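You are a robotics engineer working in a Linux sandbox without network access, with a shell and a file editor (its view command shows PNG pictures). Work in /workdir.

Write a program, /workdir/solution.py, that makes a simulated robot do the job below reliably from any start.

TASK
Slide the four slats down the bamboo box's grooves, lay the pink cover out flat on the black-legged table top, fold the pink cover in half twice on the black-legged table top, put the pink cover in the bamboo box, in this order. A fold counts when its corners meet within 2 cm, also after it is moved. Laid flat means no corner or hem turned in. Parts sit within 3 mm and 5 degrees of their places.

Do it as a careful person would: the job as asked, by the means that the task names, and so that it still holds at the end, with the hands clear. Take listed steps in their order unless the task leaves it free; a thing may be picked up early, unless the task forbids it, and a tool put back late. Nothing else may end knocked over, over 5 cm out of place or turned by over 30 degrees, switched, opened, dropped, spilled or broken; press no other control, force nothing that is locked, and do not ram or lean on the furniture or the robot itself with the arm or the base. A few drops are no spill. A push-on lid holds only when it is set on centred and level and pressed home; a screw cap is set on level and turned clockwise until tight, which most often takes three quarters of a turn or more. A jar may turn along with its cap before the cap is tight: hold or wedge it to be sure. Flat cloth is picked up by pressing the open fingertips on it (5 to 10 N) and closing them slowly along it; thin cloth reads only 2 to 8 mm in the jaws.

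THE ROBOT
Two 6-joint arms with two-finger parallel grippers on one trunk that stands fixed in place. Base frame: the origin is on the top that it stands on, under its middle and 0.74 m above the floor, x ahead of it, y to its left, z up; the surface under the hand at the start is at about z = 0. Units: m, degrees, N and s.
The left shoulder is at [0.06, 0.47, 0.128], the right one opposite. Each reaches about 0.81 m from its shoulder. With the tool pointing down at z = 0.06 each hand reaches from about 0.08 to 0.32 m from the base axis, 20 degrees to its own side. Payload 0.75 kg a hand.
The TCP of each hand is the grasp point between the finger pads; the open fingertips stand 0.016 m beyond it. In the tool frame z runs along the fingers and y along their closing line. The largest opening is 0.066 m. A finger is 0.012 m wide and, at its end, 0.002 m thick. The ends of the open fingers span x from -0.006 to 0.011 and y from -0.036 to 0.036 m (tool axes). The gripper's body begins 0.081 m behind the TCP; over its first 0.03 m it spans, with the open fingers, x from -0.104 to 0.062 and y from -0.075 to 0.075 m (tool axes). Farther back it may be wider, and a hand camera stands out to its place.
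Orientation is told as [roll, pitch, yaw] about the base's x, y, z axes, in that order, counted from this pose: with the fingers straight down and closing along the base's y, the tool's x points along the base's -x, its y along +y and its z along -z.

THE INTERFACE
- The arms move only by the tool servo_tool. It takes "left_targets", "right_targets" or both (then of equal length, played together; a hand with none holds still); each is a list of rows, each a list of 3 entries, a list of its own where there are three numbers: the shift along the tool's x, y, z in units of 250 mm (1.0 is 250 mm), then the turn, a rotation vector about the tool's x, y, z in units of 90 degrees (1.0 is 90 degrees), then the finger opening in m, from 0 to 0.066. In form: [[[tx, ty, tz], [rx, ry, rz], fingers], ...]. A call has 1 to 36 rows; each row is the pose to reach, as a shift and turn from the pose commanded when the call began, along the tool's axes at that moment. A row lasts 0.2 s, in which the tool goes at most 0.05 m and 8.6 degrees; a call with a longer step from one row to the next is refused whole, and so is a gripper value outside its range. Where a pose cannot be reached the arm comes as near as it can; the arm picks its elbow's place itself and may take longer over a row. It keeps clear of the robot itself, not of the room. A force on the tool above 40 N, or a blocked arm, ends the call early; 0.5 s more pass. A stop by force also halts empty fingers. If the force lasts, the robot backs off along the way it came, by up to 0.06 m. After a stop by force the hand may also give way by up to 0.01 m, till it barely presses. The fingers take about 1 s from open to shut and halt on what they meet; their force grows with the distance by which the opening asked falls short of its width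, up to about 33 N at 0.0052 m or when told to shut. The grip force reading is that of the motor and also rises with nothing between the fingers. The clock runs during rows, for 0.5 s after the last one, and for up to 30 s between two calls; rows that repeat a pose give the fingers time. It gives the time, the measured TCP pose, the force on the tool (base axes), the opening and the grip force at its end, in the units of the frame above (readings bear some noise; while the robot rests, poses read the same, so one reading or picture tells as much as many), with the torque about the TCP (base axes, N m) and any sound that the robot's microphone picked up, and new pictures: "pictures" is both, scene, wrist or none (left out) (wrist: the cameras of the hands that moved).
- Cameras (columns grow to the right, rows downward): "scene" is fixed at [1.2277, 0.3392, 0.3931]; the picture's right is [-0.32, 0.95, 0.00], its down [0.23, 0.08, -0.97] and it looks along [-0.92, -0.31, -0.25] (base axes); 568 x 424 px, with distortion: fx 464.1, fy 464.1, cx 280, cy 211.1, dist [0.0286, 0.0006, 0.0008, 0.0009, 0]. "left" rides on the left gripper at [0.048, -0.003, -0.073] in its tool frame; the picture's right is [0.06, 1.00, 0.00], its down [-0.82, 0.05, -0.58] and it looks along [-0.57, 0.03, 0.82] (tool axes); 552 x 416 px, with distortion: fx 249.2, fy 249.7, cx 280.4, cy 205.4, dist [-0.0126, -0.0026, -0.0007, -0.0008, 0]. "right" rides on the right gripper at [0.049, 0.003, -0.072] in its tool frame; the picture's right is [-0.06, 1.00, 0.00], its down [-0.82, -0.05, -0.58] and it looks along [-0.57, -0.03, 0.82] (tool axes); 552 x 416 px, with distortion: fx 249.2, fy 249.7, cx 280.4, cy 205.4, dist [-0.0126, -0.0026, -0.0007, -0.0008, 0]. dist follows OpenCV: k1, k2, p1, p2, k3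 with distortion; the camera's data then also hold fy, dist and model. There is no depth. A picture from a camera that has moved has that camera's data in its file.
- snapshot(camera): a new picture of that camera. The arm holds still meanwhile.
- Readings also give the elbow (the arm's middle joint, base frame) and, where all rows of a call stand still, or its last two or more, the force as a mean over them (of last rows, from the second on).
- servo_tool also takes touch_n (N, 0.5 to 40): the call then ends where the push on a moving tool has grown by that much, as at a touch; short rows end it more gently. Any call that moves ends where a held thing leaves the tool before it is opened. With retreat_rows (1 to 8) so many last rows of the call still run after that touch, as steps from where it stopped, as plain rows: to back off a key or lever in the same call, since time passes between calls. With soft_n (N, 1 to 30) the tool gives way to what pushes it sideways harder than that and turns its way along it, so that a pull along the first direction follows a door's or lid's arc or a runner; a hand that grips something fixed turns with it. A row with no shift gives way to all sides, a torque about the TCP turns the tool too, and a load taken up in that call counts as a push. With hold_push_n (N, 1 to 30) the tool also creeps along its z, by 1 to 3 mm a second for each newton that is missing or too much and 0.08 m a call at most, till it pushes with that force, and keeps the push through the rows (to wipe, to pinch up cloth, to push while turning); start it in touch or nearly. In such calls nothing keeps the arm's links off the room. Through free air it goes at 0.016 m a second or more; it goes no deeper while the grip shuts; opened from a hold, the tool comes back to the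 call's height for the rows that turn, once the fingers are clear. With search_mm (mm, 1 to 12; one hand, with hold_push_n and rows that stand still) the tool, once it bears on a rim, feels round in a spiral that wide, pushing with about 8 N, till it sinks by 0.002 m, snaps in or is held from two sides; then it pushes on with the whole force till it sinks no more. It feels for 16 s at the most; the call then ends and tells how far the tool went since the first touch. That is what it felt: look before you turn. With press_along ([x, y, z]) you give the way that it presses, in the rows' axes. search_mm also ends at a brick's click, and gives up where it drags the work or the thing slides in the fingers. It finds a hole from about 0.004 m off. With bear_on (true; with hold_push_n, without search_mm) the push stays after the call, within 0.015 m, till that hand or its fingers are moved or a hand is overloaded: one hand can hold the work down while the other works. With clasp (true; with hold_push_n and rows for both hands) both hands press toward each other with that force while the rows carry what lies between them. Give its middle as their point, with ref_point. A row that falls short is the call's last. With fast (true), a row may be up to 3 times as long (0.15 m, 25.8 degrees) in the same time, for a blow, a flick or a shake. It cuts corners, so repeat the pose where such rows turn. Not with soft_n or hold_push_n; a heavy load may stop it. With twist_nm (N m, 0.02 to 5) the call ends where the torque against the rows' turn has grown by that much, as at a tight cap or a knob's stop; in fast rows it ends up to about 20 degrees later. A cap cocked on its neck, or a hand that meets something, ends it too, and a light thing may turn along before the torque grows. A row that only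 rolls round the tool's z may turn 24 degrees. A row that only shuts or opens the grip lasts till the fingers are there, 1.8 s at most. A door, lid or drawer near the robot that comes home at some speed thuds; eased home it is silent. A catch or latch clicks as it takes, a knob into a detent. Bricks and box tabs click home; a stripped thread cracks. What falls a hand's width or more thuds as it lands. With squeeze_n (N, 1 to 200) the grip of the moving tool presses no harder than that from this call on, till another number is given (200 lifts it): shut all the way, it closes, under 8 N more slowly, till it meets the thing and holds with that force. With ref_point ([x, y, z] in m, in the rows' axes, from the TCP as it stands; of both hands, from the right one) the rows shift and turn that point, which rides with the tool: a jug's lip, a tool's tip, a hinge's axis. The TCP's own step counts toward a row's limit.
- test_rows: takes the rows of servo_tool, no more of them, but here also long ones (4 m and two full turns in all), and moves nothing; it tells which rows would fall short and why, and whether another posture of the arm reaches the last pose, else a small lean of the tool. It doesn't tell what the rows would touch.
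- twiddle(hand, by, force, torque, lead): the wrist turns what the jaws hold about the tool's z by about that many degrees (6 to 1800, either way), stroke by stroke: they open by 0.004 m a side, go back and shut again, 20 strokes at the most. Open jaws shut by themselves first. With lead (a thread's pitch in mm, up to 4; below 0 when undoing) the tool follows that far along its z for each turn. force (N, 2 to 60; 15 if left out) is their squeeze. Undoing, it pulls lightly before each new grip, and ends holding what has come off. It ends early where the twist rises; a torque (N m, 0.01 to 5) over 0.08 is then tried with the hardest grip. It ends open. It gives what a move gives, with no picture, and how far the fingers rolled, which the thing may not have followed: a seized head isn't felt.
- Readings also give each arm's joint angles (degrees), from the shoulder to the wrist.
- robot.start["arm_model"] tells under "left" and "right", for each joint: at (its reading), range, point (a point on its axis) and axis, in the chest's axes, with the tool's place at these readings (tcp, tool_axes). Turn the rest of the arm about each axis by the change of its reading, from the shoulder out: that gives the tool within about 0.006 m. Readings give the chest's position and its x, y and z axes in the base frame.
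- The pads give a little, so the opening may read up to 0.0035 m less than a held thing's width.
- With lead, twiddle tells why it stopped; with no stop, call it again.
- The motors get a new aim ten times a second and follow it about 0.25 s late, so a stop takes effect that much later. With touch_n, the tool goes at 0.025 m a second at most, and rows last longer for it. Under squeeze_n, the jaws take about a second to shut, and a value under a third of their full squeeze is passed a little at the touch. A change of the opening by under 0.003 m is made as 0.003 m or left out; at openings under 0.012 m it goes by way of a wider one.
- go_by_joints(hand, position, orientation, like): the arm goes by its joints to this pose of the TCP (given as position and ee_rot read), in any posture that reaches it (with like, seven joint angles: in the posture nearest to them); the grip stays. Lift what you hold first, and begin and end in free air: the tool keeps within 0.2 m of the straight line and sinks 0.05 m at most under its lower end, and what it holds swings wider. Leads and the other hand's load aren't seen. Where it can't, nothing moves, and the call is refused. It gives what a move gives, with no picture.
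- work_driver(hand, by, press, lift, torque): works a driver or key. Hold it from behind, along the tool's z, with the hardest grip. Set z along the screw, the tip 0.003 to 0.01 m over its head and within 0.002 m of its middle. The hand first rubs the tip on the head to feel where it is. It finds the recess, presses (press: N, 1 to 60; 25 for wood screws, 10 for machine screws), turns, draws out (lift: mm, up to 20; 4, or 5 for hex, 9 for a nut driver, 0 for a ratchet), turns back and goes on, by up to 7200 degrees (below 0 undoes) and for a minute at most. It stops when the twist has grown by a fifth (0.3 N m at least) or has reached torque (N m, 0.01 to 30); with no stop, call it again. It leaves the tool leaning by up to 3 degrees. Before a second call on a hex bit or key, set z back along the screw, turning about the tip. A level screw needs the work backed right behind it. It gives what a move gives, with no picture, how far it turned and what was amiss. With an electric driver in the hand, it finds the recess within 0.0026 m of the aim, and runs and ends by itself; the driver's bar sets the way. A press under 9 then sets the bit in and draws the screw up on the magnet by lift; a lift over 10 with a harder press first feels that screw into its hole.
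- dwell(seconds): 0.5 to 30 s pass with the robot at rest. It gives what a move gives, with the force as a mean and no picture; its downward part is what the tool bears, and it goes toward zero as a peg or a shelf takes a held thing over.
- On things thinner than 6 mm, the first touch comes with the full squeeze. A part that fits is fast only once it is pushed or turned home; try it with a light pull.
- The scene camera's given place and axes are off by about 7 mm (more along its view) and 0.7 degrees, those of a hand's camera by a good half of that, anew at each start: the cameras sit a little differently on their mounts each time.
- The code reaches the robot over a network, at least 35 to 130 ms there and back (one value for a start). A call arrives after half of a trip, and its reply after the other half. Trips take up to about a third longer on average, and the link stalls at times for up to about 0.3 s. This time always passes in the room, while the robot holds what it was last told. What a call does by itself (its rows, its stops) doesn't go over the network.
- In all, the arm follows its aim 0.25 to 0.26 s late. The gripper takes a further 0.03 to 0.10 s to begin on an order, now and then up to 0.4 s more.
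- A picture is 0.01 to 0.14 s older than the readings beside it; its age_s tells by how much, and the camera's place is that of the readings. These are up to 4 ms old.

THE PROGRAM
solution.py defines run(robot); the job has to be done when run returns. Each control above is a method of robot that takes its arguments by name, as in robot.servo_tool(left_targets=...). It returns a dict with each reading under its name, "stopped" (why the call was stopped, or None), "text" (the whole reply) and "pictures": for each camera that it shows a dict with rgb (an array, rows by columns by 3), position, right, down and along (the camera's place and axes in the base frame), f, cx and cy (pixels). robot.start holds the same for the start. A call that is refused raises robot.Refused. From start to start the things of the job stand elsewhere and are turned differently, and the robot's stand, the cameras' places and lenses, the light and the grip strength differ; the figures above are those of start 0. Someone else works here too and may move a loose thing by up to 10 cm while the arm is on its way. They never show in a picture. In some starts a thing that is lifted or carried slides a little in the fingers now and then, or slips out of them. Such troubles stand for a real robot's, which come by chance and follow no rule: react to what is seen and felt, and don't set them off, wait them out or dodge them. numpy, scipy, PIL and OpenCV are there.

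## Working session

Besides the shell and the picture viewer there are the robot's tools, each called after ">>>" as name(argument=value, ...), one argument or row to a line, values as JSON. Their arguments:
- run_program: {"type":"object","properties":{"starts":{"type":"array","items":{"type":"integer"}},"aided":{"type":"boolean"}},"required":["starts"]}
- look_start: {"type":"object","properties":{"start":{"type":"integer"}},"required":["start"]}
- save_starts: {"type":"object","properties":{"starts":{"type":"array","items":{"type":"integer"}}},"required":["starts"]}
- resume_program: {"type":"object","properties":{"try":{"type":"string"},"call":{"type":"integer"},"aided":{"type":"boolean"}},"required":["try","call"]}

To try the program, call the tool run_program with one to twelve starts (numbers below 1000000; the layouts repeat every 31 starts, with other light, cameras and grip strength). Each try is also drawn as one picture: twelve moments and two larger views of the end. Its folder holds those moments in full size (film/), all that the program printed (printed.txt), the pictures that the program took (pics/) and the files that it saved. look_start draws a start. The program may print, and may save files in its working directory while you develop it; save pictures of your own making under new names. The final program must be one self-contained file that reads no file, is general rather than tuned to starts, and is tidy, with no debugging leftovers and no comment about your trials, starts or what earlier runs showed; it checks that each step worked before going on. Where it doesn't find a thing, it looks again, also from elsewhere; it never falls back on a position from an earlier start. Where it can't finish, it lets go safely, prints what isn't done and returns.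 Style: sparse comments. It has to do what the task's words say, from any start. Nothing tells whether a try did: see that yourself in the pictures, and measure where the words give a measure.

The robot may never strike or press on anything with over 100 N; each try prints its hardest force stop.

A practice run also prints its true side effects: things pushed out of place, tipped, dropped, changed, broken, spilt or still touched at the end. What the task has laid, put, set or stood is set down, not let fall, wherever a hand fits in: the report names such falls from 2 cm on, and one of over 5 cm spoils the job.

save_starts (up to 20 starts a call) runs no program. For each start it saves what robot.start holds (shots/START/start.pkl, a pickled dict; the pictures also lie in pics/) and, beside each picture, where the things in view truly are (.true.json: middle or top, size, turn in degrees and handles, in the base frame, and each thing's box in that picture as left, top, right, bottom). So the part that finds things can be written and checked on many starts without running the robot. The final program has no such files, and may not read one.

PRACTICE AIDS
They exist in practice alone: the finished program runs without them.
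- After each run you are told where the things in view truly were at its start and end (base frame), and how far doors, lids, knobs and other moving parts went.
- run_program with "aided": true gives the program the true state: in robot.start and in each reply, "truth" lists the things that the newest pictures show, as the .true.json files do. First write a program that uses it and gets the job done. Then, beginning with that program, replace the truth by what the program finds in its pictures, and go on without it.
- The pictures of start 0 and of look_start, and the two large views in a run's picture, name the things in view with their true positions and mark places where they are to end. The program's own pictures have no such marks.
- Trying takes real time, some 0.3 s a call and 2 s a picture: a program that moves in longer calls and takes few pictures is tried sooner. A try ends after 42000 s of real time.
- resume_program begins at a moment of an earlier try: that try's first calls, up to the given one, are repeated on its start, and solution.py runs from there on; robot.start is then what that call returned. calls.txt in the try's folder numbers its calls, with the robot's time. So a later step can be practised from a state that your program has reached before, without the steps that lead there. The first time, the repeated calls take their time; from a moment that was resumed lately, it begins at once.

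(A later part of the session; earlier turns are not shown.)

View /tmp/m.png

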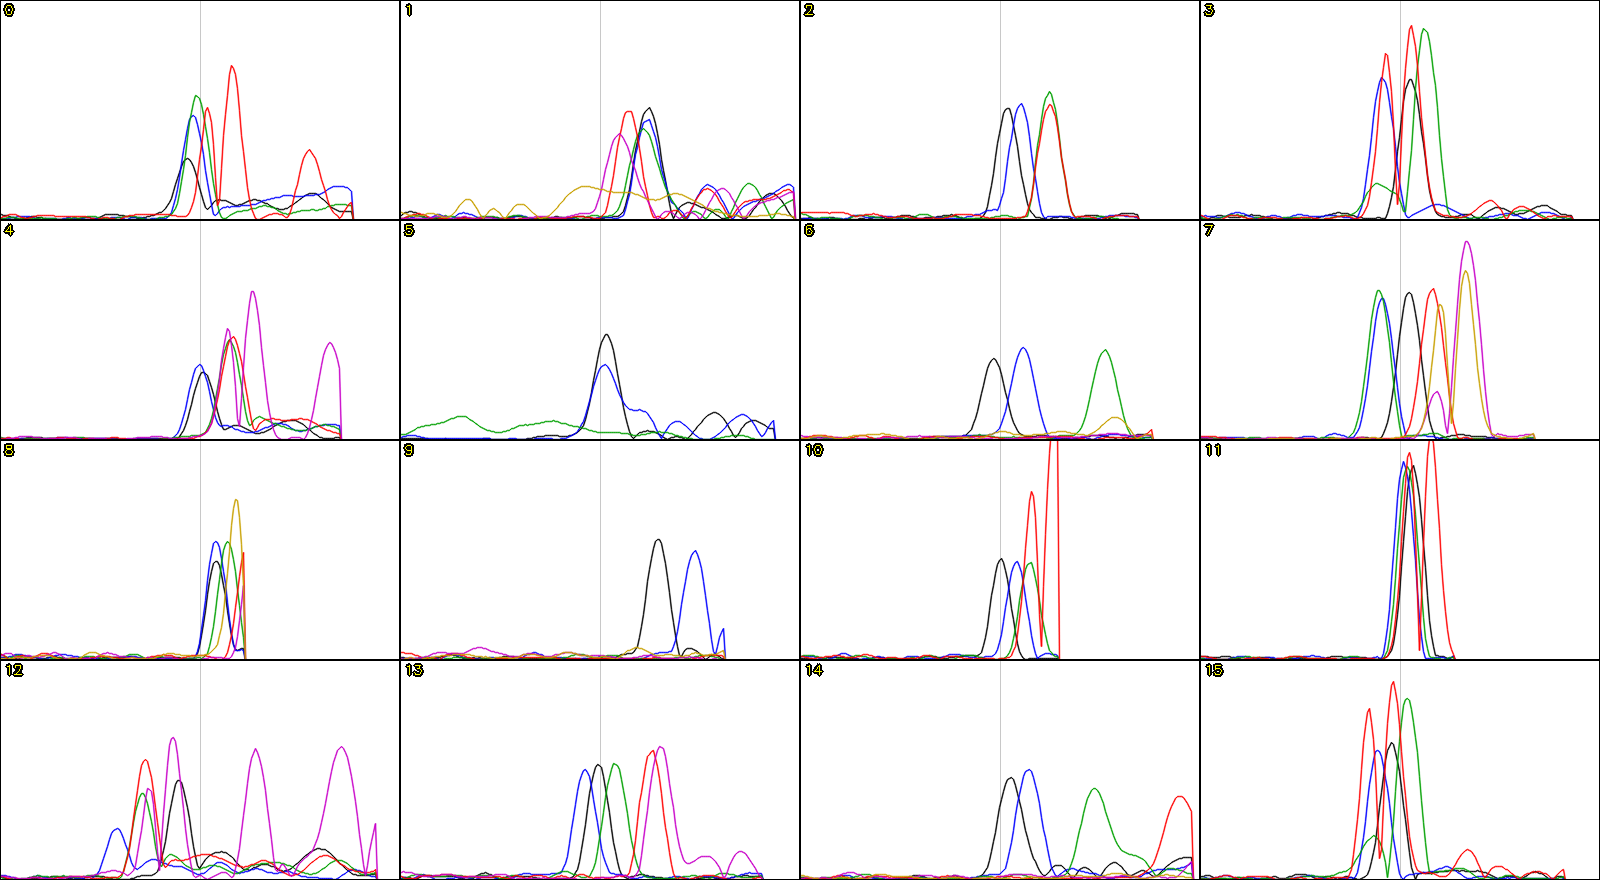

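```bash
cd /workdir && ls && wc -l src/* && cat src/10_geom.py src/20_robot.py
```

```text
__pycache__
dev
pics
runs
shots
solution.py
src
start0
   99 src/10_geom.py
  192 src/20_robot.py
  302 src/30_vision.py
   94 src/35_survey.py
  145 src/40_slats.py
    5 src/90_main.py
  837 total
"""Builds the bamboo box from its four slats, then spreads, folds and stows the pink cover."""
import itertools
import math

import cv2
import numpy as np

OPEN = 0.066
TIP = 0.016
DOWN = np.diag([-1.0, 1.0, -1.0])
UP = np.array([0.0, 0.0, 1.0])


class Failed(Exception):
    pass


# ---------------------------------------------------------------- geometry

def rot(v):
    return cv2.Rodrigues(np.asarray(v, float))[0]


def rotvec(R):
    w = np.array([R[2, 1] - R[1, 2], R[0, 2] - R[2, 0], R[1, 0] - R[0, 1]]) / 2
    sin, cos = np.linalg.norm(w), (np.trace(R) - 1) / 2
    if sin > 1e-6:
        return w * math.atan2(sin, cos) / sin
    return w if cos > 0 else cv2.Rodrigues(np.ascontiguousarray(R))[0].ravel()


def pose(p=(0, 0, 0), R=None):
    T = np.eye(4)
    T[:3, 3] = p
    if R is not None:
        T[:3, :3] = R
    return T


def shift(x=0.0, y=0.0, z=0.0):
    return pose((x, y, z))


def turn(roll=0.0, pitch=0.0, yaw=0.0):
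    r, p, y = np.radians([roll, pitch, yaw])
    return pose(R=rot([0, 0, y]) @ rot([0, p, 0]) @ rot([r, 0, 0]))


def tool(p, yaw=0.0, pitch=0.0, roll=0.0):
    return pose(p, turn(roll, pitch, yaw)[:3, :3] @ DOWN)


def inv(T):
    return pose(-T[:3, :3].T @ T[:3, 3], T[:3, :3].T)


def nudge(v):
    return pose(v[:3], rot(v[3:]))


def gap(A, B):
    """The shift and turn from pose A to pose B, in A's axes."""
    D = inv(A) @ B
    return np.r_[D[:3, 3], rotvec(D[:3, :3])]


def carry(T, points):
    return np.asarray(points, float) @ T[:3, :3].T + T[:3, 3]


def skew(v):
    return np.array([[0, -v[2], v[1]], [v[2], 0, -v[0]], [-v[1], v[0], 0]])


def adjoint(T):
    R = T[:3, :3]
    return np.block([[R, skew(T[:3, 3]) @ R], [np.zeros((3, 3)), R]])


def spread(mm, degrees):
    return np.diag(np.r_[np.ones(3) * mm / 1000, np.radians(np.ones(3) * degrees)] ** 2)


def unit(v):
    return np.asarray(v, float) / (np.linalg.norm(v) + 1e-12)


def heading(v):
    return math.degrees(math.atan2(v[1], v[0]))


def wrap(degrees, period=360.0):
    return (degrees + period / 2) % period - period / 2


def on_table(T):
    return shift(T[0, 3], T[1, 3]) @ turn(yaw=heading(T[:3, 0]))


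# ---------------------------------------------------------------- arms

class Arm:
    """Kinematics of one arm, with its calibration and an estimate of the pose last commanded."""
    UPPER, FORE, HAND = np.array([0.06, 0.0, 0.3]), 0.3, 0.2
    LOW = np.radians([-172, -100, 20, -170, 8, -171])
    HIGH = np.radians([172, 68, 168, 170, 122, 171])

    def __init__(self, name, start):
        self.name = name
        self.shoulder = np.add(start['arm_model'][name]['point'][1], start['chest position'])
        self.side = math.copysign(1, self.shoulder[1])
        self.offsets, self.base, self.mount = np.zeros((3, 6))
        self.lean = np.zeros(6)
        self.update(start)
        self.opening = min(OPEN, self.width + 0.001)
        self.aim = self.command(self.q, self.lean)
        self.goal = self.pose
        self.lens = inv(self.read) @ camera_pose(start['pictures'][name])

    def update(self, reply):
        self.read = pose(reply[self.name + '_position'], turn(*reply[self.name + '_ee_rot'])[:3, :3] @ DOWN)
        self.q = self.solve(self.read)
        self.width = reply[self.name + '_gripper_width']
        self.force = np.array(reply[self.name + '_wrist_force'])

    def chain(self, q):
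        R1 = rot([0, 0, q[0]])
        R2 = R1 @ rot([0, q[1], 0])
        R3 = R1 @ rot([0, q[1] + q[2], 0])
        R4 = R3 @ rot([0, 0, q[3]])
        R5 = R4 @ rot([0, q[4], 0])
        elbow = self.shoulder + R2 @ self.UPPER
        wrist = elbow + self.FORE * R3[:, 2]
        T = pose(wrist + self.HAND * R5[:, 2], R5 @ rot([0, 0, q[5]]))
        axes = np.array([UP, R1[:, 1], R1[:, 1], R3[:, 2], R4[:, 1], R5[:, 2]])
        points = np.array([self.shoulder, self.shoulder, elbow, wrist, wrist, wrist])
        return T, np.vstack([np.cross(axes, T[:3, 3] - points).T, axes.T])

    def solve(self, T):
        w = T[:3, 3] - self.HAND * T[:3, 2] - self.shoulder
        a, b, d = np.linalg.norm(self.UPPER), self.FORE, np.linalg.norm(w)
        swing, line = math.atan2(w[1], w[0]), math.atan2(math.hypot(w[0], w[1]), w[2])
        upper = line - math.acos(np.clip((a * a + d * d - b * b) / (2 * a * d), -1, 1))
        fore = line + math.acos(np.clip((b * b + d * d - a * a) / (2 * b * d), -1, 1))
        lift = upper - math.atan2(self.UPPER[0], self.UPPER[2])
        W = (rot([0, 0, swing]) @ rot([0, fore, 0])).T @ T[:3, :3]
        return np.array([swing, lift, fore - lift, math.atan2(W[1, 2], W[0, 2]),
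                         math.acos(np.clip(W[2, 2], -1, 1)), math.atan2(W[2, 1], -W[2, 0])])

    @property
    def stand(self):
        return pose(self.shoulder) @ nudge(self.base) @ pose(-self.shoulder)

    def true_pose(self, q):
        return self.stand @ self.chain(q + self.offsets)[0]

    def joints_for(self, T):
        return self.solve(inv(self.stand) @ T) - self.offsets

    @property
    def pose(self):
        return self.true_pose(self.q)

    def margin(self, T):
        """Degrees that the nearest joint has left at this pose."""
        q = self.joints_for(T)
        return math.degrees(min((q - self.LOW).min(), (self.HIGH - q).min()))

    def command(self, q, lean):
        """The pose to command so that the soft, sticky joints come to rest at q."""
        reach = -self.chain(q)[1][2, 1]
        sag, play = [0, -3.0 * reach, 0, 0, 0, 0], np.array([0.17, 0.45 + 1.1 * abs(reach), 0.5, 0.2, 0.26, 0.23])
        return self.chain(q + np.radians(sag + play * lean))[0]

    def between(self, A, B):
        """Poses from A to B as a function of 0..1, rolling the way that the last joint allows."""
        axis = np.cross(A[:3, 2], B[:3, 2])
        swing = unit(axis) * math.atan2(np.linalg.norm(axis), A[:3, 2] @ B[:3, 2])
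        rest = (rot(swing) @ A[:3, :3]).T @ B[:3, :3]
        roll = math.atan2(rest[1, 0], rest[0, 0])

        def at(s, roll):
            return pose(A[:3, 3] + s * (B[:3, 3] - A[:3, 3]), rot(s * swing) @ A[:3, :3] @ rot([0, 0, s * roll]))

        last = [self.joints_for(at(s, roll))[5] for s in np.linspace(0, 1, 9)]
        if np.abs(np.diff(last)).max() > math.pi:
            roll -= 2 * math.pi * round((np.unwrap(last)[-1] - last[-1]) / (2 * math.pi))
        return (lambda s: at(s, roll)), math.degrees(math.hypot(np.linalg.norm(swing), roll))


class Rig:
    """Moves both arms along paths given as true poses, and takes pictures."""

    def __init__(self, robot):
        self.robot = robot
        self.left, self.right = Arm('left', robot.start), Arm('right', robot.start)
        self.arms = [self.left, self.right]
        self.stopped = None

    def other(self, arm):
        return self.right if arm is self.left else self.left

    def move(self, paths, grip=None, step=0.035, spin=7.0, hold=0, trust=0.5, slack=1.0, **options):
        """paths: arm -> pose or poses. trust: how far the readings correct the aim. slack: share of friction made up."""
        paths = {a: (p if isinstance(p, list) else [p]) for a, p in paths.items()}
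        tracks = {a: [] for a in paths}
        for i in range(max(map(len, paths.values()))):
            legs, count = {}, 1
            for a, path in paths.items():
                A, B = (tracks[a][-1] if i else a.goal), path[min(i, len(path) - 1)]
                legs[a], angle = a.between(A, B)
                count = max(count, math.ceil(np.linalg.norm(B[:3, 3] - A[:3, 3]) / step), math.ceil(angle / spin))
            for a in paths:
                tracks[a] += [legs[a](k / count) for k in range(1, count + 1)]
        plans = {}
        for a, track in tracks.items():
            q, lean, plans[a] = a.q, a.lean, []
            openings = grip.get(a) if isinstance(grip, dict) else grip
            openings = np.atleast_1d(a.opening if openings is None else openings)
            for k in range(max(len(track) + hold, len(openings))):
                T = track[min(k, len(track) - 1)]
                new = a.joints_for(T)
                lean = np.clip(lean + (new - q) / np.radians(0.06), -1, 1)
                q = new
                plans[a].append((a.command(q, slack * lean), openings[min(k, len(openings) - 1)], lean, T))
        return self.play(plans, trust, options)

    def play(self, plans, trust, options):
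        rows = {a: [] for a in plans}
        for k in range(max(map(len, plans.values()))):
            now = {a: plan[min(k, len(plan) - 1)] for a, plan in plans.items()}
            before = {a: rows[a][-1][0] if k else a.aim for a in plans}
            steps = {a: gap(before[a], now[a][0]) for a in plans}
            count = max(math.ceil(max(np.linalg.norm(v[:3]) / 0.049, np.linalg.norm(v[3:]) / 0.147, 1))
                        for v in steps.values())
            for a in plans:
                rows[a] += [(before[a] @ nudge(steps[a] * j / count), *now[a][1:]) for j in range(1, count + 1)]
        total = len(next(iter(rows.values())))
        size = 1
        first = 0
        while first < total:
            size = min(36, total - first)
            for a in plans:
                turned = np.cumsum([np.linalg.norm(gap(p[0], r[0])[3:]) for p, r in
                                    zip([(a.aim,)] + rows[a][first:], rows[a][first:first + size])])
                size = min(size, int((turned < 2.8).sum()))
            targets = {}
            for a in plans:
                moves = [(gap(a.aim, r[0]), r[1]) for r in rows[a][first:first + size]]
                targets[a.name + '_targets'] = [[(v[:3] / 0.25).tolist(), (v[3:] / (math.pi / 2)).tolist(),
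                                                 float(np.clip(g, 0, OPEN))] for v, g in moves]
            reply = self.robot.servo_tool(**targets, **options)
            first += size
            self.stopped = reply['stopped'] or ('out of reach' if 'out of reach' in reply['text'] else None)
            for a in self.arms:
                a.update(reply)
            for a in plans:
                a.aim, a.opening, a.lean, a.goal = rows[a][first - 1]
                if self.stopped or 'hold_push_n' in options:
                    a.lean, a.goal = np.zeros(6), a.pose
                    a.aim = a.command(a.q, a.lean)
                elif first == total:
                    a.aim = a.aim @ nudge(trust * gap(a.aim, a.command(a.q, a.lean)))
            log('  move', reply['time'], size, self.stopped, *[(a.name[0], r1(a.pose[:3, 3] * 1e3), r1((a.pose - a.goal)[:3, 3] * 1e3), r1(np.degrees(gap(a.goal, a.pose)[3:])), a.width, r1(a.force)) for a in plans])  #D
            if self.stopped:
                log('  STOP', [l for l in reply['text'].split('\n') if not l.startswith(('left_', 'right_', 'time', 'chest')) and 'allow a turn' not in l])  #D
                return False
        return True

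    def settle(self, goals, within=0.001, lever=0.1, tries=6):
        """Corrects in free air till each hand is this close to its goal."""
        for _ in range(tries):
            errors = {a: gap(T, a.pose) for a, T in goals.items()}
            far = {a: goals[a] for a, e in errors.items()
                   if max(np.linalg.norm(e[:3]), lever * np.linalg.norm(e[3:])) > within}
            if not far:
                return True
            for a in far:
                a.aim = a.command(a.q, 0.6 * a.lean)
            if not self.move(far, hold=1, trust=1.0, slack=0.6):
                return False
        return False

    def grip(self, openings, **options):
        plans = {a: [(a.aim, g, a.lean, a.goal) for g in np.atleast_1d(gs)] for a, gs in openings.items()}
        return self.play(plans, 0.0, options)

    def look(self, arm):
        return View(self.robot.snapshot(camera=arm.name)['pictures'][arm.name], arm)
```

```bash
cd /workdir && cat src/30_vision.py src/35_survey.py
```

```text
# ---------------------------------------------------------------- pictures

def camera_pose(picture):
    u, _, vt = np.linalg.svd(np.column_stack([picture['right'], picture['down'], picture['along']]))
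    return pose(picture['position'], u @ vt)


def sample(image, uv, border=cv2.BORDER_REPLICATE):
    uv = np.asarray(uv, np.float32)
    return cv2.remap(image, uv[..., 0], uv[..., 1], cv2.INTER_LINEAR, borderMode=border)


def disc(radius):
    return cv2.getStructuringElement(cv2.MORPH_ELLIPSE, (2 * radius + 1, 2 * radius + 1))


class View:
    """A picture from a hand's camera, placed by that arm's calibration."""
    FINGER = np.array([(0.007, 0, 0.017), (-0.007, 0, 0.017), (0.007, 0.003, 0.017), (0.013, 0.1, -0.034),
                       (-0.05, 0.1, -0.06), (-0.03, 0.005, -0.07)])

    def __init__(self, picture, arm):
        self.rgb = np.asarray(picture['rgb'])[..., :3]
        self.T = camera_pose(picture)
        self.K = np.array([[picture['f'], 0, picture['cx']], [0, picture.get('fy', picture['f']), picture['cy']], [0, 0, 1]])
        self.dist = np.array(picture.get('dist', np.zeros(5)), float)
        self.image = cv2.GaussianBlur(self.rgb.astype(np.float32), (0, 0), 0.7)
        self.height, self.width = self.rgb.shape[:2]
        self.arm, self.q = arm, arm.solve(self.T @ inv(arm.lens))
        self.place()
        self.hidden = np.zeros((self.height, self.width), np.float32)
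        for side in (1, -1):
            C = carry(inv(self.T) @ self.hand, (self.FINGER + [0, arm.width / 2, 0]) * [1, side, 1]) @ self.K.T
            cv2.fillConvexPoly(self.hidden, cv2.convexHull((C[:, :2] / C[:, 2:]).astype(np.int32)), 1)
        self.hidden = cv2.dilate(self.hidden, disc(3))

    def place(self):
        self.hand = self.arm.true_pose(self.q)
        self.T = self.hand @ self.arm.lens @ nudge(self.arm.mount)

    def pixels(self, points):
        C = (np.asarray(points, float) - self.T[:3, 3]) @ self.T[:3, :3]
        z = np.maximum(C[..., 2], 1e-3)
        x, y = np.clip(C[..., 0] / z, -2, 2), np.clip(C[..., 1] / z, -2, 2)
        k1, k2, p1, p2, k3 = self.dist
        r2 = x * x + y * y
        g = 1 + r2 * (k1 + r2 * (k2 + r2 * k3))
        return np.stack([self.K[0, 0] * (x * g + 2 * p1 * x * y + p2 * (r2 + 2 * x * x)) + self.K[0, 2],
                         self.K[1, 1] * (y * g + 2 * p2 * x * y + p1 * (r2 + 2 * y * y)) + self.K[1, 2]], -1)

    def rays(self, uv):
        xy = cv2.undistortPoints(np.asarray(uv, float).reshape(-1, 1, 2), self.K, self.dist)[:, 0]
        return np.c_[xy, np.ones(len(xy))] @ self.T[:3, :3].T

    def ground(self, uv, z=0.0):
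        d = self.rays(uv)
        return self.T[:3, 3] + d * ((z - self.T[2, 3]) / np.minimum(d[:, 2], -1e-3))[:, None]

    def inside(self, uv, border=3):
        return ((uv > border) & (uv < [self.width - 1 - border, self.height - 1 - border])).all(-1)

    def doubt(self, T, mm, degrees):
        """An uncertainty of the hand's pose, expressed as one of a thing at pose T."""
        A = adjoint(inv(T) @ self.hand)
        return A @ spread(mm, degrees) @ A.T


# ---------------------------------------------------------------- rigid things, fitted by their edges

SLAT = np.array([0.237, 0.006, 0.052])
BOX_HALF, POST_IN, POST_TOP, FLOOR, GROOVE_AT, MOUTH = 0.137, 0.113, 0.062, 0.008, 0.125, 0.0045
LEDGE = POST_TOP - 0.003
WIDE = (16, 12, 8, 6, 4, 3, 2, 2)
RACK_HALF, RACK_SLOTS = (0.135, 0.1), (-0.075, -0.025, 0.025, 0.075)


class Shape:
    """Points on a thing's edges, and the blocks that may hide them."""

    def __init__(self):
        self.P, self.D, self.tags, self.blocks = np.zeros((0, 3)), np.zeros((0, 3)), np.zeros(0, int), []

    def edge(self, a, b, tag=-1):
        a, b = np.array(a, float), np.array(b, float)
        length = np.linalg.norm(b - a)
        n = max(1, int(length / (0.003 if length > 0.03 else 0.0015)) - 1)
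        self.P = np.vstack([self.P, a + np.outer(np.arange(1, n + 1) / (n + 1), b - a)])
        self.D = np.vstack([self.D, np.tile(unit(b - a), (n, 1))])
        self.tags = np.r_[self.tags, [tag] * n]

    def ring(self, corners, z, tag=-1):
        for a, b in zip(corners, corners[1:] + corners[:1]):
            self.edge((*a, z), (*b, z), tag)

    def block(self, centre, size, tag=-1, foot=False):
        (x0, y0, z0), (x1, y1, z1) = np.subtract(centre, np.divide(size, 2)), np.add(centre, np.divide(size, 2))
        corners = [(x0, y0), (x1, y0), (x1, y1), (x0, y1)]
        self.ring(corners, z1, tag)
        if foot:
            self.ring(corners, z0)
        for c in corners:
            self.edge((*c, z0), (*c, z1))
        self.blocks.append([(x0, y0, z0), (x1, y1, z1)])

    def visible(self, eye):
        blocks = np.array(self.blocks).reshape(-1, 2, 3)
        d = eye - self.P
        d = np.where(np.abs(d) < 1e-9, 1e-9, d)[:, None]
        a, b = (blocks[:, 0] + 1e-4 - self.P[:, None]) / d, (blocks[:, 1] - 1e-4 - self.P[:, None]) / d
        enter, leave = np.minimum(a, b).max(2), np.maximum(a, b).min(2)
        return ~((enter < leave) & (leave > 0) & (enter < 1)).any(1)


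def wall_pose(side):
    """Where the slat of this side (0 to 3) sits in the box."""
    return turn(yaw=90 * side) @ shift(0, GROOVE_AT, FLOOR + SLAT[2] / 2)


def slot_pose(slot):
    return shift(0, RACK_SLOTS[slot], FLOOR + SLAT[2] / 2)


def box_shape(walls=()):
    shape = Shape()
    shape.block((0, 0, FLOOR / 2), (2 * BOX_HALF, 2 * BOX_HALF, FLOOR), foot=True)
    o, i, near, far = BOX_HALF, POST_IN, GROOVE_AT - MOUTH, GROOVE_AT + MOUTH
    for sx, sy in itertools.product((-1, 1), repeat=2):
        def mirrored(corners):
            return [(sx * a, sy * b) for a, b in corners]
        shape.ring(mirrored([(o, o), (i, o), (i, far), (near, far), (near, near), (far, near), (far, i), (o, i)]), POST_TOP)
        shape.ring(mirrored([(i, i), (near, i), (near, near), (i, near)]), POST_TOP)
        for c in mirrored([(o, o), (i, o), (o, i), (i, i), (i, near + 0.001), (i, far - 0.001), (near + 0.001, i), (far - 0.001, i)]):
            shape.edge((*c, FLOOR), (*c, LEDGE))
        xy = np.sort(mirrored([(i, i), (o, o)]), axis=0)
        shape.blocks.append([(*xy[0], FLOOR), (*xy[1], POST_TOP)])
    for side in walls:
        T = wall_pose(side)
        shape.block(T[:3, 3], np.abs(T[:3, :3]) @ SLAT, tag=side)
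    return shape


def rack_shape(slots):
    shape = Shape()
    shape.block((0, 0, FLOOR / 2), (2 * RACK_HALF[0], 2 * RACK_HALF[1], FLOOR), foot=True)
    shape.blocks.append([(-0.047, -0.095, FLOOR), (0.047, 0.095, 0.024)])
    for slot in slots:
        shape.block(slot_pose(slot)[:3, 3], SLAT, tag=slot)
    return shape


def slat_shape(view, T, box=None):
    """The outline of a slat at about pose T, as this view sees it past the posts of a box."""
    shape, eye = Shape(), carry(inv(T), view.T[:3, 3])
    for axis, a, b in itertools.product(range(3), (-1, 1), (-1, 1)):
        middle = np.roll([0, a, b], axis) * SLAT / 2
        if (eye * np.sign(middle) > SLAT / 2).sum() == 1:
            shape.edge(middle - np.eye(3)[axis] * SLAT / 2, middle + np.eye(3)[axis] * SLAT / 2)
    if box is not None:
        posts = box_shape()
        posts.P = carry(inv(box) @ T, shape.P)
        clear = posts.visible(carry(inv(box), view.T[:3, 3]))
        shape.P, shape.D, shape.tags = shape.P[clear], shape.D[clear], shape.tags[clear]
    return shape


class Fit:
    """Pulls a shape's edges onto those of a picture, from pose T with the given uncertainty."""

    def __init__(self, view, shape, T, doubt, radii=(8, 6, 4, 3, 2, 2), start=np.zeros(6)):
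        self.view, self.shape, self.T = view, shape, T @ nudge(start)
        self.score, self.count, self.tags, self.hits = 0.0, 0, np.zeros(0, int), np.zeros(0, bool)
        prior = np.linalg.inv(doubt)
        for radius in radii:
            index, normal, found, strength = self.match(radius)
            if (strength > 0).sum() < 12:
                self.score = 0.0
                return
            P = shape.P[index]
            for _ in range(3):
                uv = view.pixels(carry(self.T, P))
                miss = ((found - uv) * normal).sum(1)
                J = np.column_stack([((view.pixels(carry(self.T @ nudge(1e-4 * e), P)) - uv) * normal).sum(1) / 1e-4
                                     for e in np.eye(6)])
                weight = strength / (1 + (miss / (0.25 * radius)) ** 2) / (0.8 * radius) ** 2
                self.info, self.pull = J.T @ (J * weight[:, None]), J.T @ (weight * miss)
                step = np.linalg.solve(self.info + prior, self.pull + prior @ gap(self.T, T))
                self.pull -= self.info @ step
                self.T = self.T @ nudge(step)
            self.tags, self.hits = shape.tags[index], (np.abs(miss - J @ step) < 0.9) & (strength > 0)
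            self.count, self.score = len(index), self.hits.sum() / max(len(index), 40)

    def match(self, radius):
        view, shape = self.view, self.shape
        uv = view.pixels(carry(self.T, shape.P))
        ok = shape.visible(carry(inv(self.T), view.T[:3, 3])) & view.inside(uv) & (sample(view.hidden, uv[None])[0] < 0.01)
        index, uv = np.flatnonzero(ok), uv[ok]
        if not len(index):
            return index, uv, uv, np.zeros(0)
        along = view.pixels(carry(self.T, shape.P[index] + 1e-3 * shape.D[index])) - uv
        along /= np.linalg.norm(along, axis=1, keepdims=True) + 1e-9
        normal = along[:, ::-1] * [-1, 1]
        s = np.arange(-radius - 1.5, radius + 1.6, 0.5)
        line = uv[:, None] + normal[:, None] * s[:, None]
        profile = sum(sample(view.image, line + k * along[:, None]) for k in (-1.5, 0, 1.5)) / 3
        g = np.linalg.norm(profile[:, 4:] - profile[:, :-4], axis=2) / (profile[:, 2:-2].mean(2) + 30)
        g *= sample(view.hidden, line[:, 2:-2]) < 0.01
        before, here, after, s = g[:, :-2], g[:, 1:-1], g[:, 2:], s[3:-3]
        peak = (here > before) & (here >= after) & (before > 0) & (after > 0) & (here > 0.06)
        merit = np.minimum(here, 0.3) * peak * np.exp(-0.5 * (s / (0.7 * radius)) ** 2)
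        best = np.arange(len(index)), merit.argmax(1)
        a, b, c = before[best], here[best], after[best]
        offset = s[best[1]] + np.clip(0.25 * (a - c) / np.minimum(a - 2 * b + c, -1e-9), -0.25, 0.25)
        return index, normal, uv + normal * offset[:, None], np.minimum(b / 0.15, 1) * peak[best]

    @property
    def quality(self):
        return self.score * min(1, self.count / (0.35 * len(self.shape.P)))

    def share(self, tag):
        """How much of one part's top edges was found where it belongs."""
        mine = self.tags == tag
        return self.hits[mine].sum() / max(mine.sum(), 30)


def best_fit(view, shape, T, doubt, good=0.75, tries=10):
    """Fits from several starting poses until one is good."""
    fits = [Fit(view, shape, T, doubt)]
    for start in np.random.default_rng(0).multivariate_normal(np.zeros(6), doubt, tries):
        if fits[-1].score > good:
            break
        fits.append(Fit(view, shape, T, doubt, WIDE, start * (len(fits) > 1)))
    return max(fits, key=lambda f: f.score)


def search(view, shape, period, mm, degrees, about=0.0):
    """Looks for a shape anywhere on the table in this picture."""
    smooth = np.log(cv2.GaussianBlur(view.image, (0, 0), 1.0) + 20)
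    gx, gy = (cv2.Sobel(smooth, cv2.CV_32F, *d) / 8 for d in ((1, 0), (0, 1)))
    bins = 8
    maps = []
    for angle in np.arange(bins) * math.pi / bins:
        across = np.linalg.norm(gy * math.cos(angle) - gx * math.sin(angle), axis=2)
        along = np.linalg.norm(gx * math.cos(angle) + gy * math.sin(angle), axis=2)
        edge = np.clip((across - 1.5 * along - 0.025) / 0.05, 0, 1) * (1 - view.hidden)
        maps.append(cv2.GaussianBlur(cv2.dilate(edge.astype(np.float32), disc(3)), (0, 0), 3))
    maps = np.array(maps)
    top = np.flatnonzero((np.abs(shape.D[:, 2]) < 0.5) & (shape.P[:, 2] > 0.001))[::5]
    middle = view.ground([[view.width / 2, view.height / 3]])[0]
    offsets = np.arange(-0.3, 0.301, 0.01)
    grid = np.array([(middle[0] + a, middle[1] + b, 0) for a in offsets for b in offsets])
    options = []
    for yaw in about + np.arange(-period / 2, period / 2, 5.0):
        P = grid[:, None] + carry(turn(yaw=yaw), shape.P[top])
        uv = view.pixels(P)
        d = view.pixels(P + carry(turn(yaw=yaw), 0.003 * shape.D[top])) - uv
        k = np.round(np.arctan2(d[..., 1], d[..., 0]) / math.pi * bins).astype(int) % bins
        ok = view.inside(uv)
        u, v = (np.where(ok, uv[..., i], 0).astype(int) for i in (0, 1))
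        merit = (maps[k, v, u] * ok).mean(1)
        options += [(merit[i], *grid[i, :2], yaw) for i in np.argsort(-merit)[:6]]
    tried, fits = [], []
    for _, x, y, yaw in sorted(options, reverse=True):
        if len(tried) < 10 and all(math.hypot(x - a, y - b) > 0.015 or abs(wrap(yaw - c, period)) > 7 for a, b, c in tried):
            tried.append((x, y, yaw))
            T = shift(x, y) @ turn(yaw=yaw)
            fits.append(Fit(view, shape, T, view.doubt(T, mm, degrees) + spread((20, 20, 0), (0, 0, 8)), WIDE))
    return max(fits, key=lambda f: f.quality)


def calibrate(arms, fits, places):
    """Solves for joint offsets, camera mounts and the things' places from fits given as (thing, fit)."""
    names = list(places)
    sigma = np.r_[np.tile(np.r_[np.radians([1.5, 0.5, 0.5, 3.5, 2, 2]), [0.005, 0.005, 0.003],
                                np.radians([0.3] * 3), [0.004] * 3, np.radians([0.3] * 3)], 2),
                  np.ones(3 * len(names))]
    seen = [inv(fit.view.T) @ fit.T for _, fit in fits]
    for softness in (1e4, 1e3, 100, 30, 20, 20):
        H = np.diag(sigma ** -2.0)
        b = -H @ np.r_[np.concatenate([np.r_[a.offsets, a.base, a.mount] for a in arms]), np.zeros(3 * len(names))]
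        for (name, fit), relative in zip(fits, seen):
            view, arm = fit.view, fit.view.arm
            view.place()
            fit.T = view.T @ relative
            J = np.zeros((6, len(sigma)))
            k, n = 18 * arms.index(arm), 36 + 3 * names.index(name)
            J[:, k:k + 6] = -adjoint(inv(fit.T) @ pose(view.hand[:3, 3])) @ arm.chain(view.q + arm.offsets)[1]
            J[:, k + 6:k + 12] = -adjoint(inv(fit.T) @ pose(arm.shoulder))
            J[:, k + 12:k + 18] = -adjoint(inv(relative))
            J[[0, 1, 5], [n, n + 1, n + 2]] = 1
            soften = np.linalg.inv(np.eye(6) + fit.info @ view.doubt(fit.T, 0.3, 0.06))
            info, miss = soften @ fit.info, gap(fit.T, places[name])
            fit.chi = miss @ info @ miss
            weight = 1 / (1 + fit.chi / softness)
            H += weight * J.T @ info @ J
            b += weight * J.T @ (soften @ fit.pull - info @ miss)
        step = np.linalg.solve(H, b)
        for arm, x in zip(arms, step[:36].reshape(2, 3, 6)):
            arm.offsets, arm.base, arm.mount = x + [arm.offsets, arm.base, arm.mount]
        for name, x in zip(names, step[36:].reshape(-1, 3)):
            places[name] = places[name] @ nudge([x[0], x[1], 0, 0, 0, x[2]])


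# ---------------------------------------------------------------- finding the box and the rack

def vantage(target, yaw, pitch, distance, roll=0.0):
    """The pose from which a hand's camera has the target just clear of the fingertips."""
    T = tool((0, 0, 0), yaw, pitch, roll)
    return pose(target - carry(T, np.array([0.048, 0, -0.073]) + distance * np.array([-0.375, 0, 0.927]))) @ T


class Site:
    """Where the box and the rack stand and what they hold."""
    PERIOD = {'box': 90, 'rack': 180}

    def __init__(self, rig):
        self.rig = rig
        self.places, self.nearest, self.fits = {}, {}, []
        self.walls, self.slots = [], [0, 1, 2, 3]

    def shape(self, name):
        return box_shape(self.walls) if name == 'box' else rack_shape(self.slots)

    def rest(self, arm):
        return tool((0.3, 0.38 * arm.side, 0.24))

    def find(self):
        rig = self.rig
        for x, y in ((0.32, 0.33), (0.32, 0.17), (0.45, 0.33), (0.25, 0.45), (0.22, 0.2)):
            rig.move({a: vantage((x, y * a.side, 0), 0, 12, 0.37) for a in rig.arms}, grip=OPEN, hold=2)
            for arm in rig.arms:
                view = rig.look(arm)
                fits = {n: search(view, self.shape(n), p, 8, 5) for n, p in self.PERIOD.items() if n not in self.places}
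                log('find', {n: (round(f.score, 2), f.count, len(f.shape.P)) for n, f in fits.items()})  #D
                name = max(fits, key=lambda n: fits[n].quality)
                if fits[name].quality > 0.55:
                    self.places[name], self.nearest[name] = on_table(fits[name].T), arm
                    self.fits.append((name, fits[name]))
                if len(self.places) == 2:
                    return calibrate(rig.arms, self.fits, self.places)
        raise Failed('the %s was not found' % ' and the '.join(n for n in self.PERIOD if n not in self.places))

    def learn(self, arm, name, mm, degrees):
        view, T = self.rig.look(arm), self.places[name]
        fit = best_fit(view, self.shape(name), T, view.doubt(T, mm, degrees), tries=20)
        e = gap(view.hand, T @ inv(fit.T) @ view.hand)  #D
        log('learn', arm.name, name, round(fit.score, 2), fit.count, r1(e[:3] * 1e3), np.round(np.degrees(e[3:]), 2))  #D
        show(name, draw(fit))  #D
        if fit.score > 0.64 and fit.quality > 0.45:
            self.fits.append((name, fit))
            calibrate(self.rig.arms, self.fits, self.places)

    def sight(self, arm, name):
        """Fits a thing in a new picture, following it if it has been moved."""
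        view, T, shape = self.rig.look(arm), self.places[name], self.shape(name)
        fit = best_fit(view, shape, T, view.doubt(T, 2, 0.5), 0.65, 4)
        if fit.quality < 0.5:
            found = search(view, shape, self.PERIOD[name], 2, 0.6, heading(T[:3, 0]))
            log('search', name, round(fit.quality, 2), round(found.quality, 2), r1(gap(T, found.T)[:3] * 1e3))  #D
            if found.quality > max(0.45, fit.quality + 0.1):
                fit, self.places[name] = found, on_table(found.T)
        e = gap(self.places[name], fit.T)  #D
        log('sight', arm.name, name, round(fit.score, 2), fit.count, round(fit.quality, 2), r1(e[:3] * 1e3), np.round(np.degrees(e[3:]), 2))  #D
        show(name, draw(fit))  #D
        return fit

    def survey(self):
        """Views both things from many sides, which calibrates the arms against the table and each other."""
        rig = self.rig
        self.find()
        tour = ((0, 0, 0, 0.3), (25, 15, -15, 0.3), (70, 10, 0, 0.28), (90, 0, 15, 0.26), (20, 22, 22, 0.27),
                (-60, 5, 0, 0.3), (-15, -15, -15, 0.26))
        for yaw, pitch, roll, distance in tour:
            goals = {arm: vantage(self.places[name][:3, 3], yaw * arm.side, pitch, distance, roll * arm.side)
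                     for name, arm in self.nearest.items()}
            goals = {a: T for a, T in goals.items() if a.margin(T) > 3}
            if goals:
                rig.move(goals, hold=2)
            for name, arm in self.nearest.items():
                if arm in goals:
                    self.learn(arm, name, 5, 2)
        rig.move({a: self.rest(a) for a in rig.arms})
        for name, other in self.nearest.items():
            arm = rig.other(other)
            for x, yaw, pitch in ((0.32, -90, -30), (0.22, -65, -25), (0.36, -110, -20)):
                rig.move({arm: tool((x, 0.02 * arm.side, 0.22), yaw * arm.side, pitch)}, hold=2)
                self.learn(arm, name, 14, 1.2)
            rig.move({arm: self.rest(arm)})
        for k, (name, fit) in enumerate(self.fits):
            again = Fit(fit.view, fit.shape, self.places[name], fit.view.doubt(self.places[name], 2, 0.5))
            self.fits[k] = name, max(fit, again, key=lambda f: f.score)
        calibrate(rig.arms, self.fits, self.places)
        log('chi', [round(f.chi) for n, f in self.fits])  #D
        for a in rig.arms: log(a.name, r1(np.degrees(a.offsets)), r1(a.base[:3] * 1e3), np.round(np.degrees(a.base[3:]), 2), r1(a.mount[:3] * 1e3), np.round(np.degrees(a.mount[3:]), 2))  #D
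        for n, T in self.places.items(): log(n, r1(T[:2, 3] * 1e3), round(heading(T[:3, 0]), 2))  #D
```

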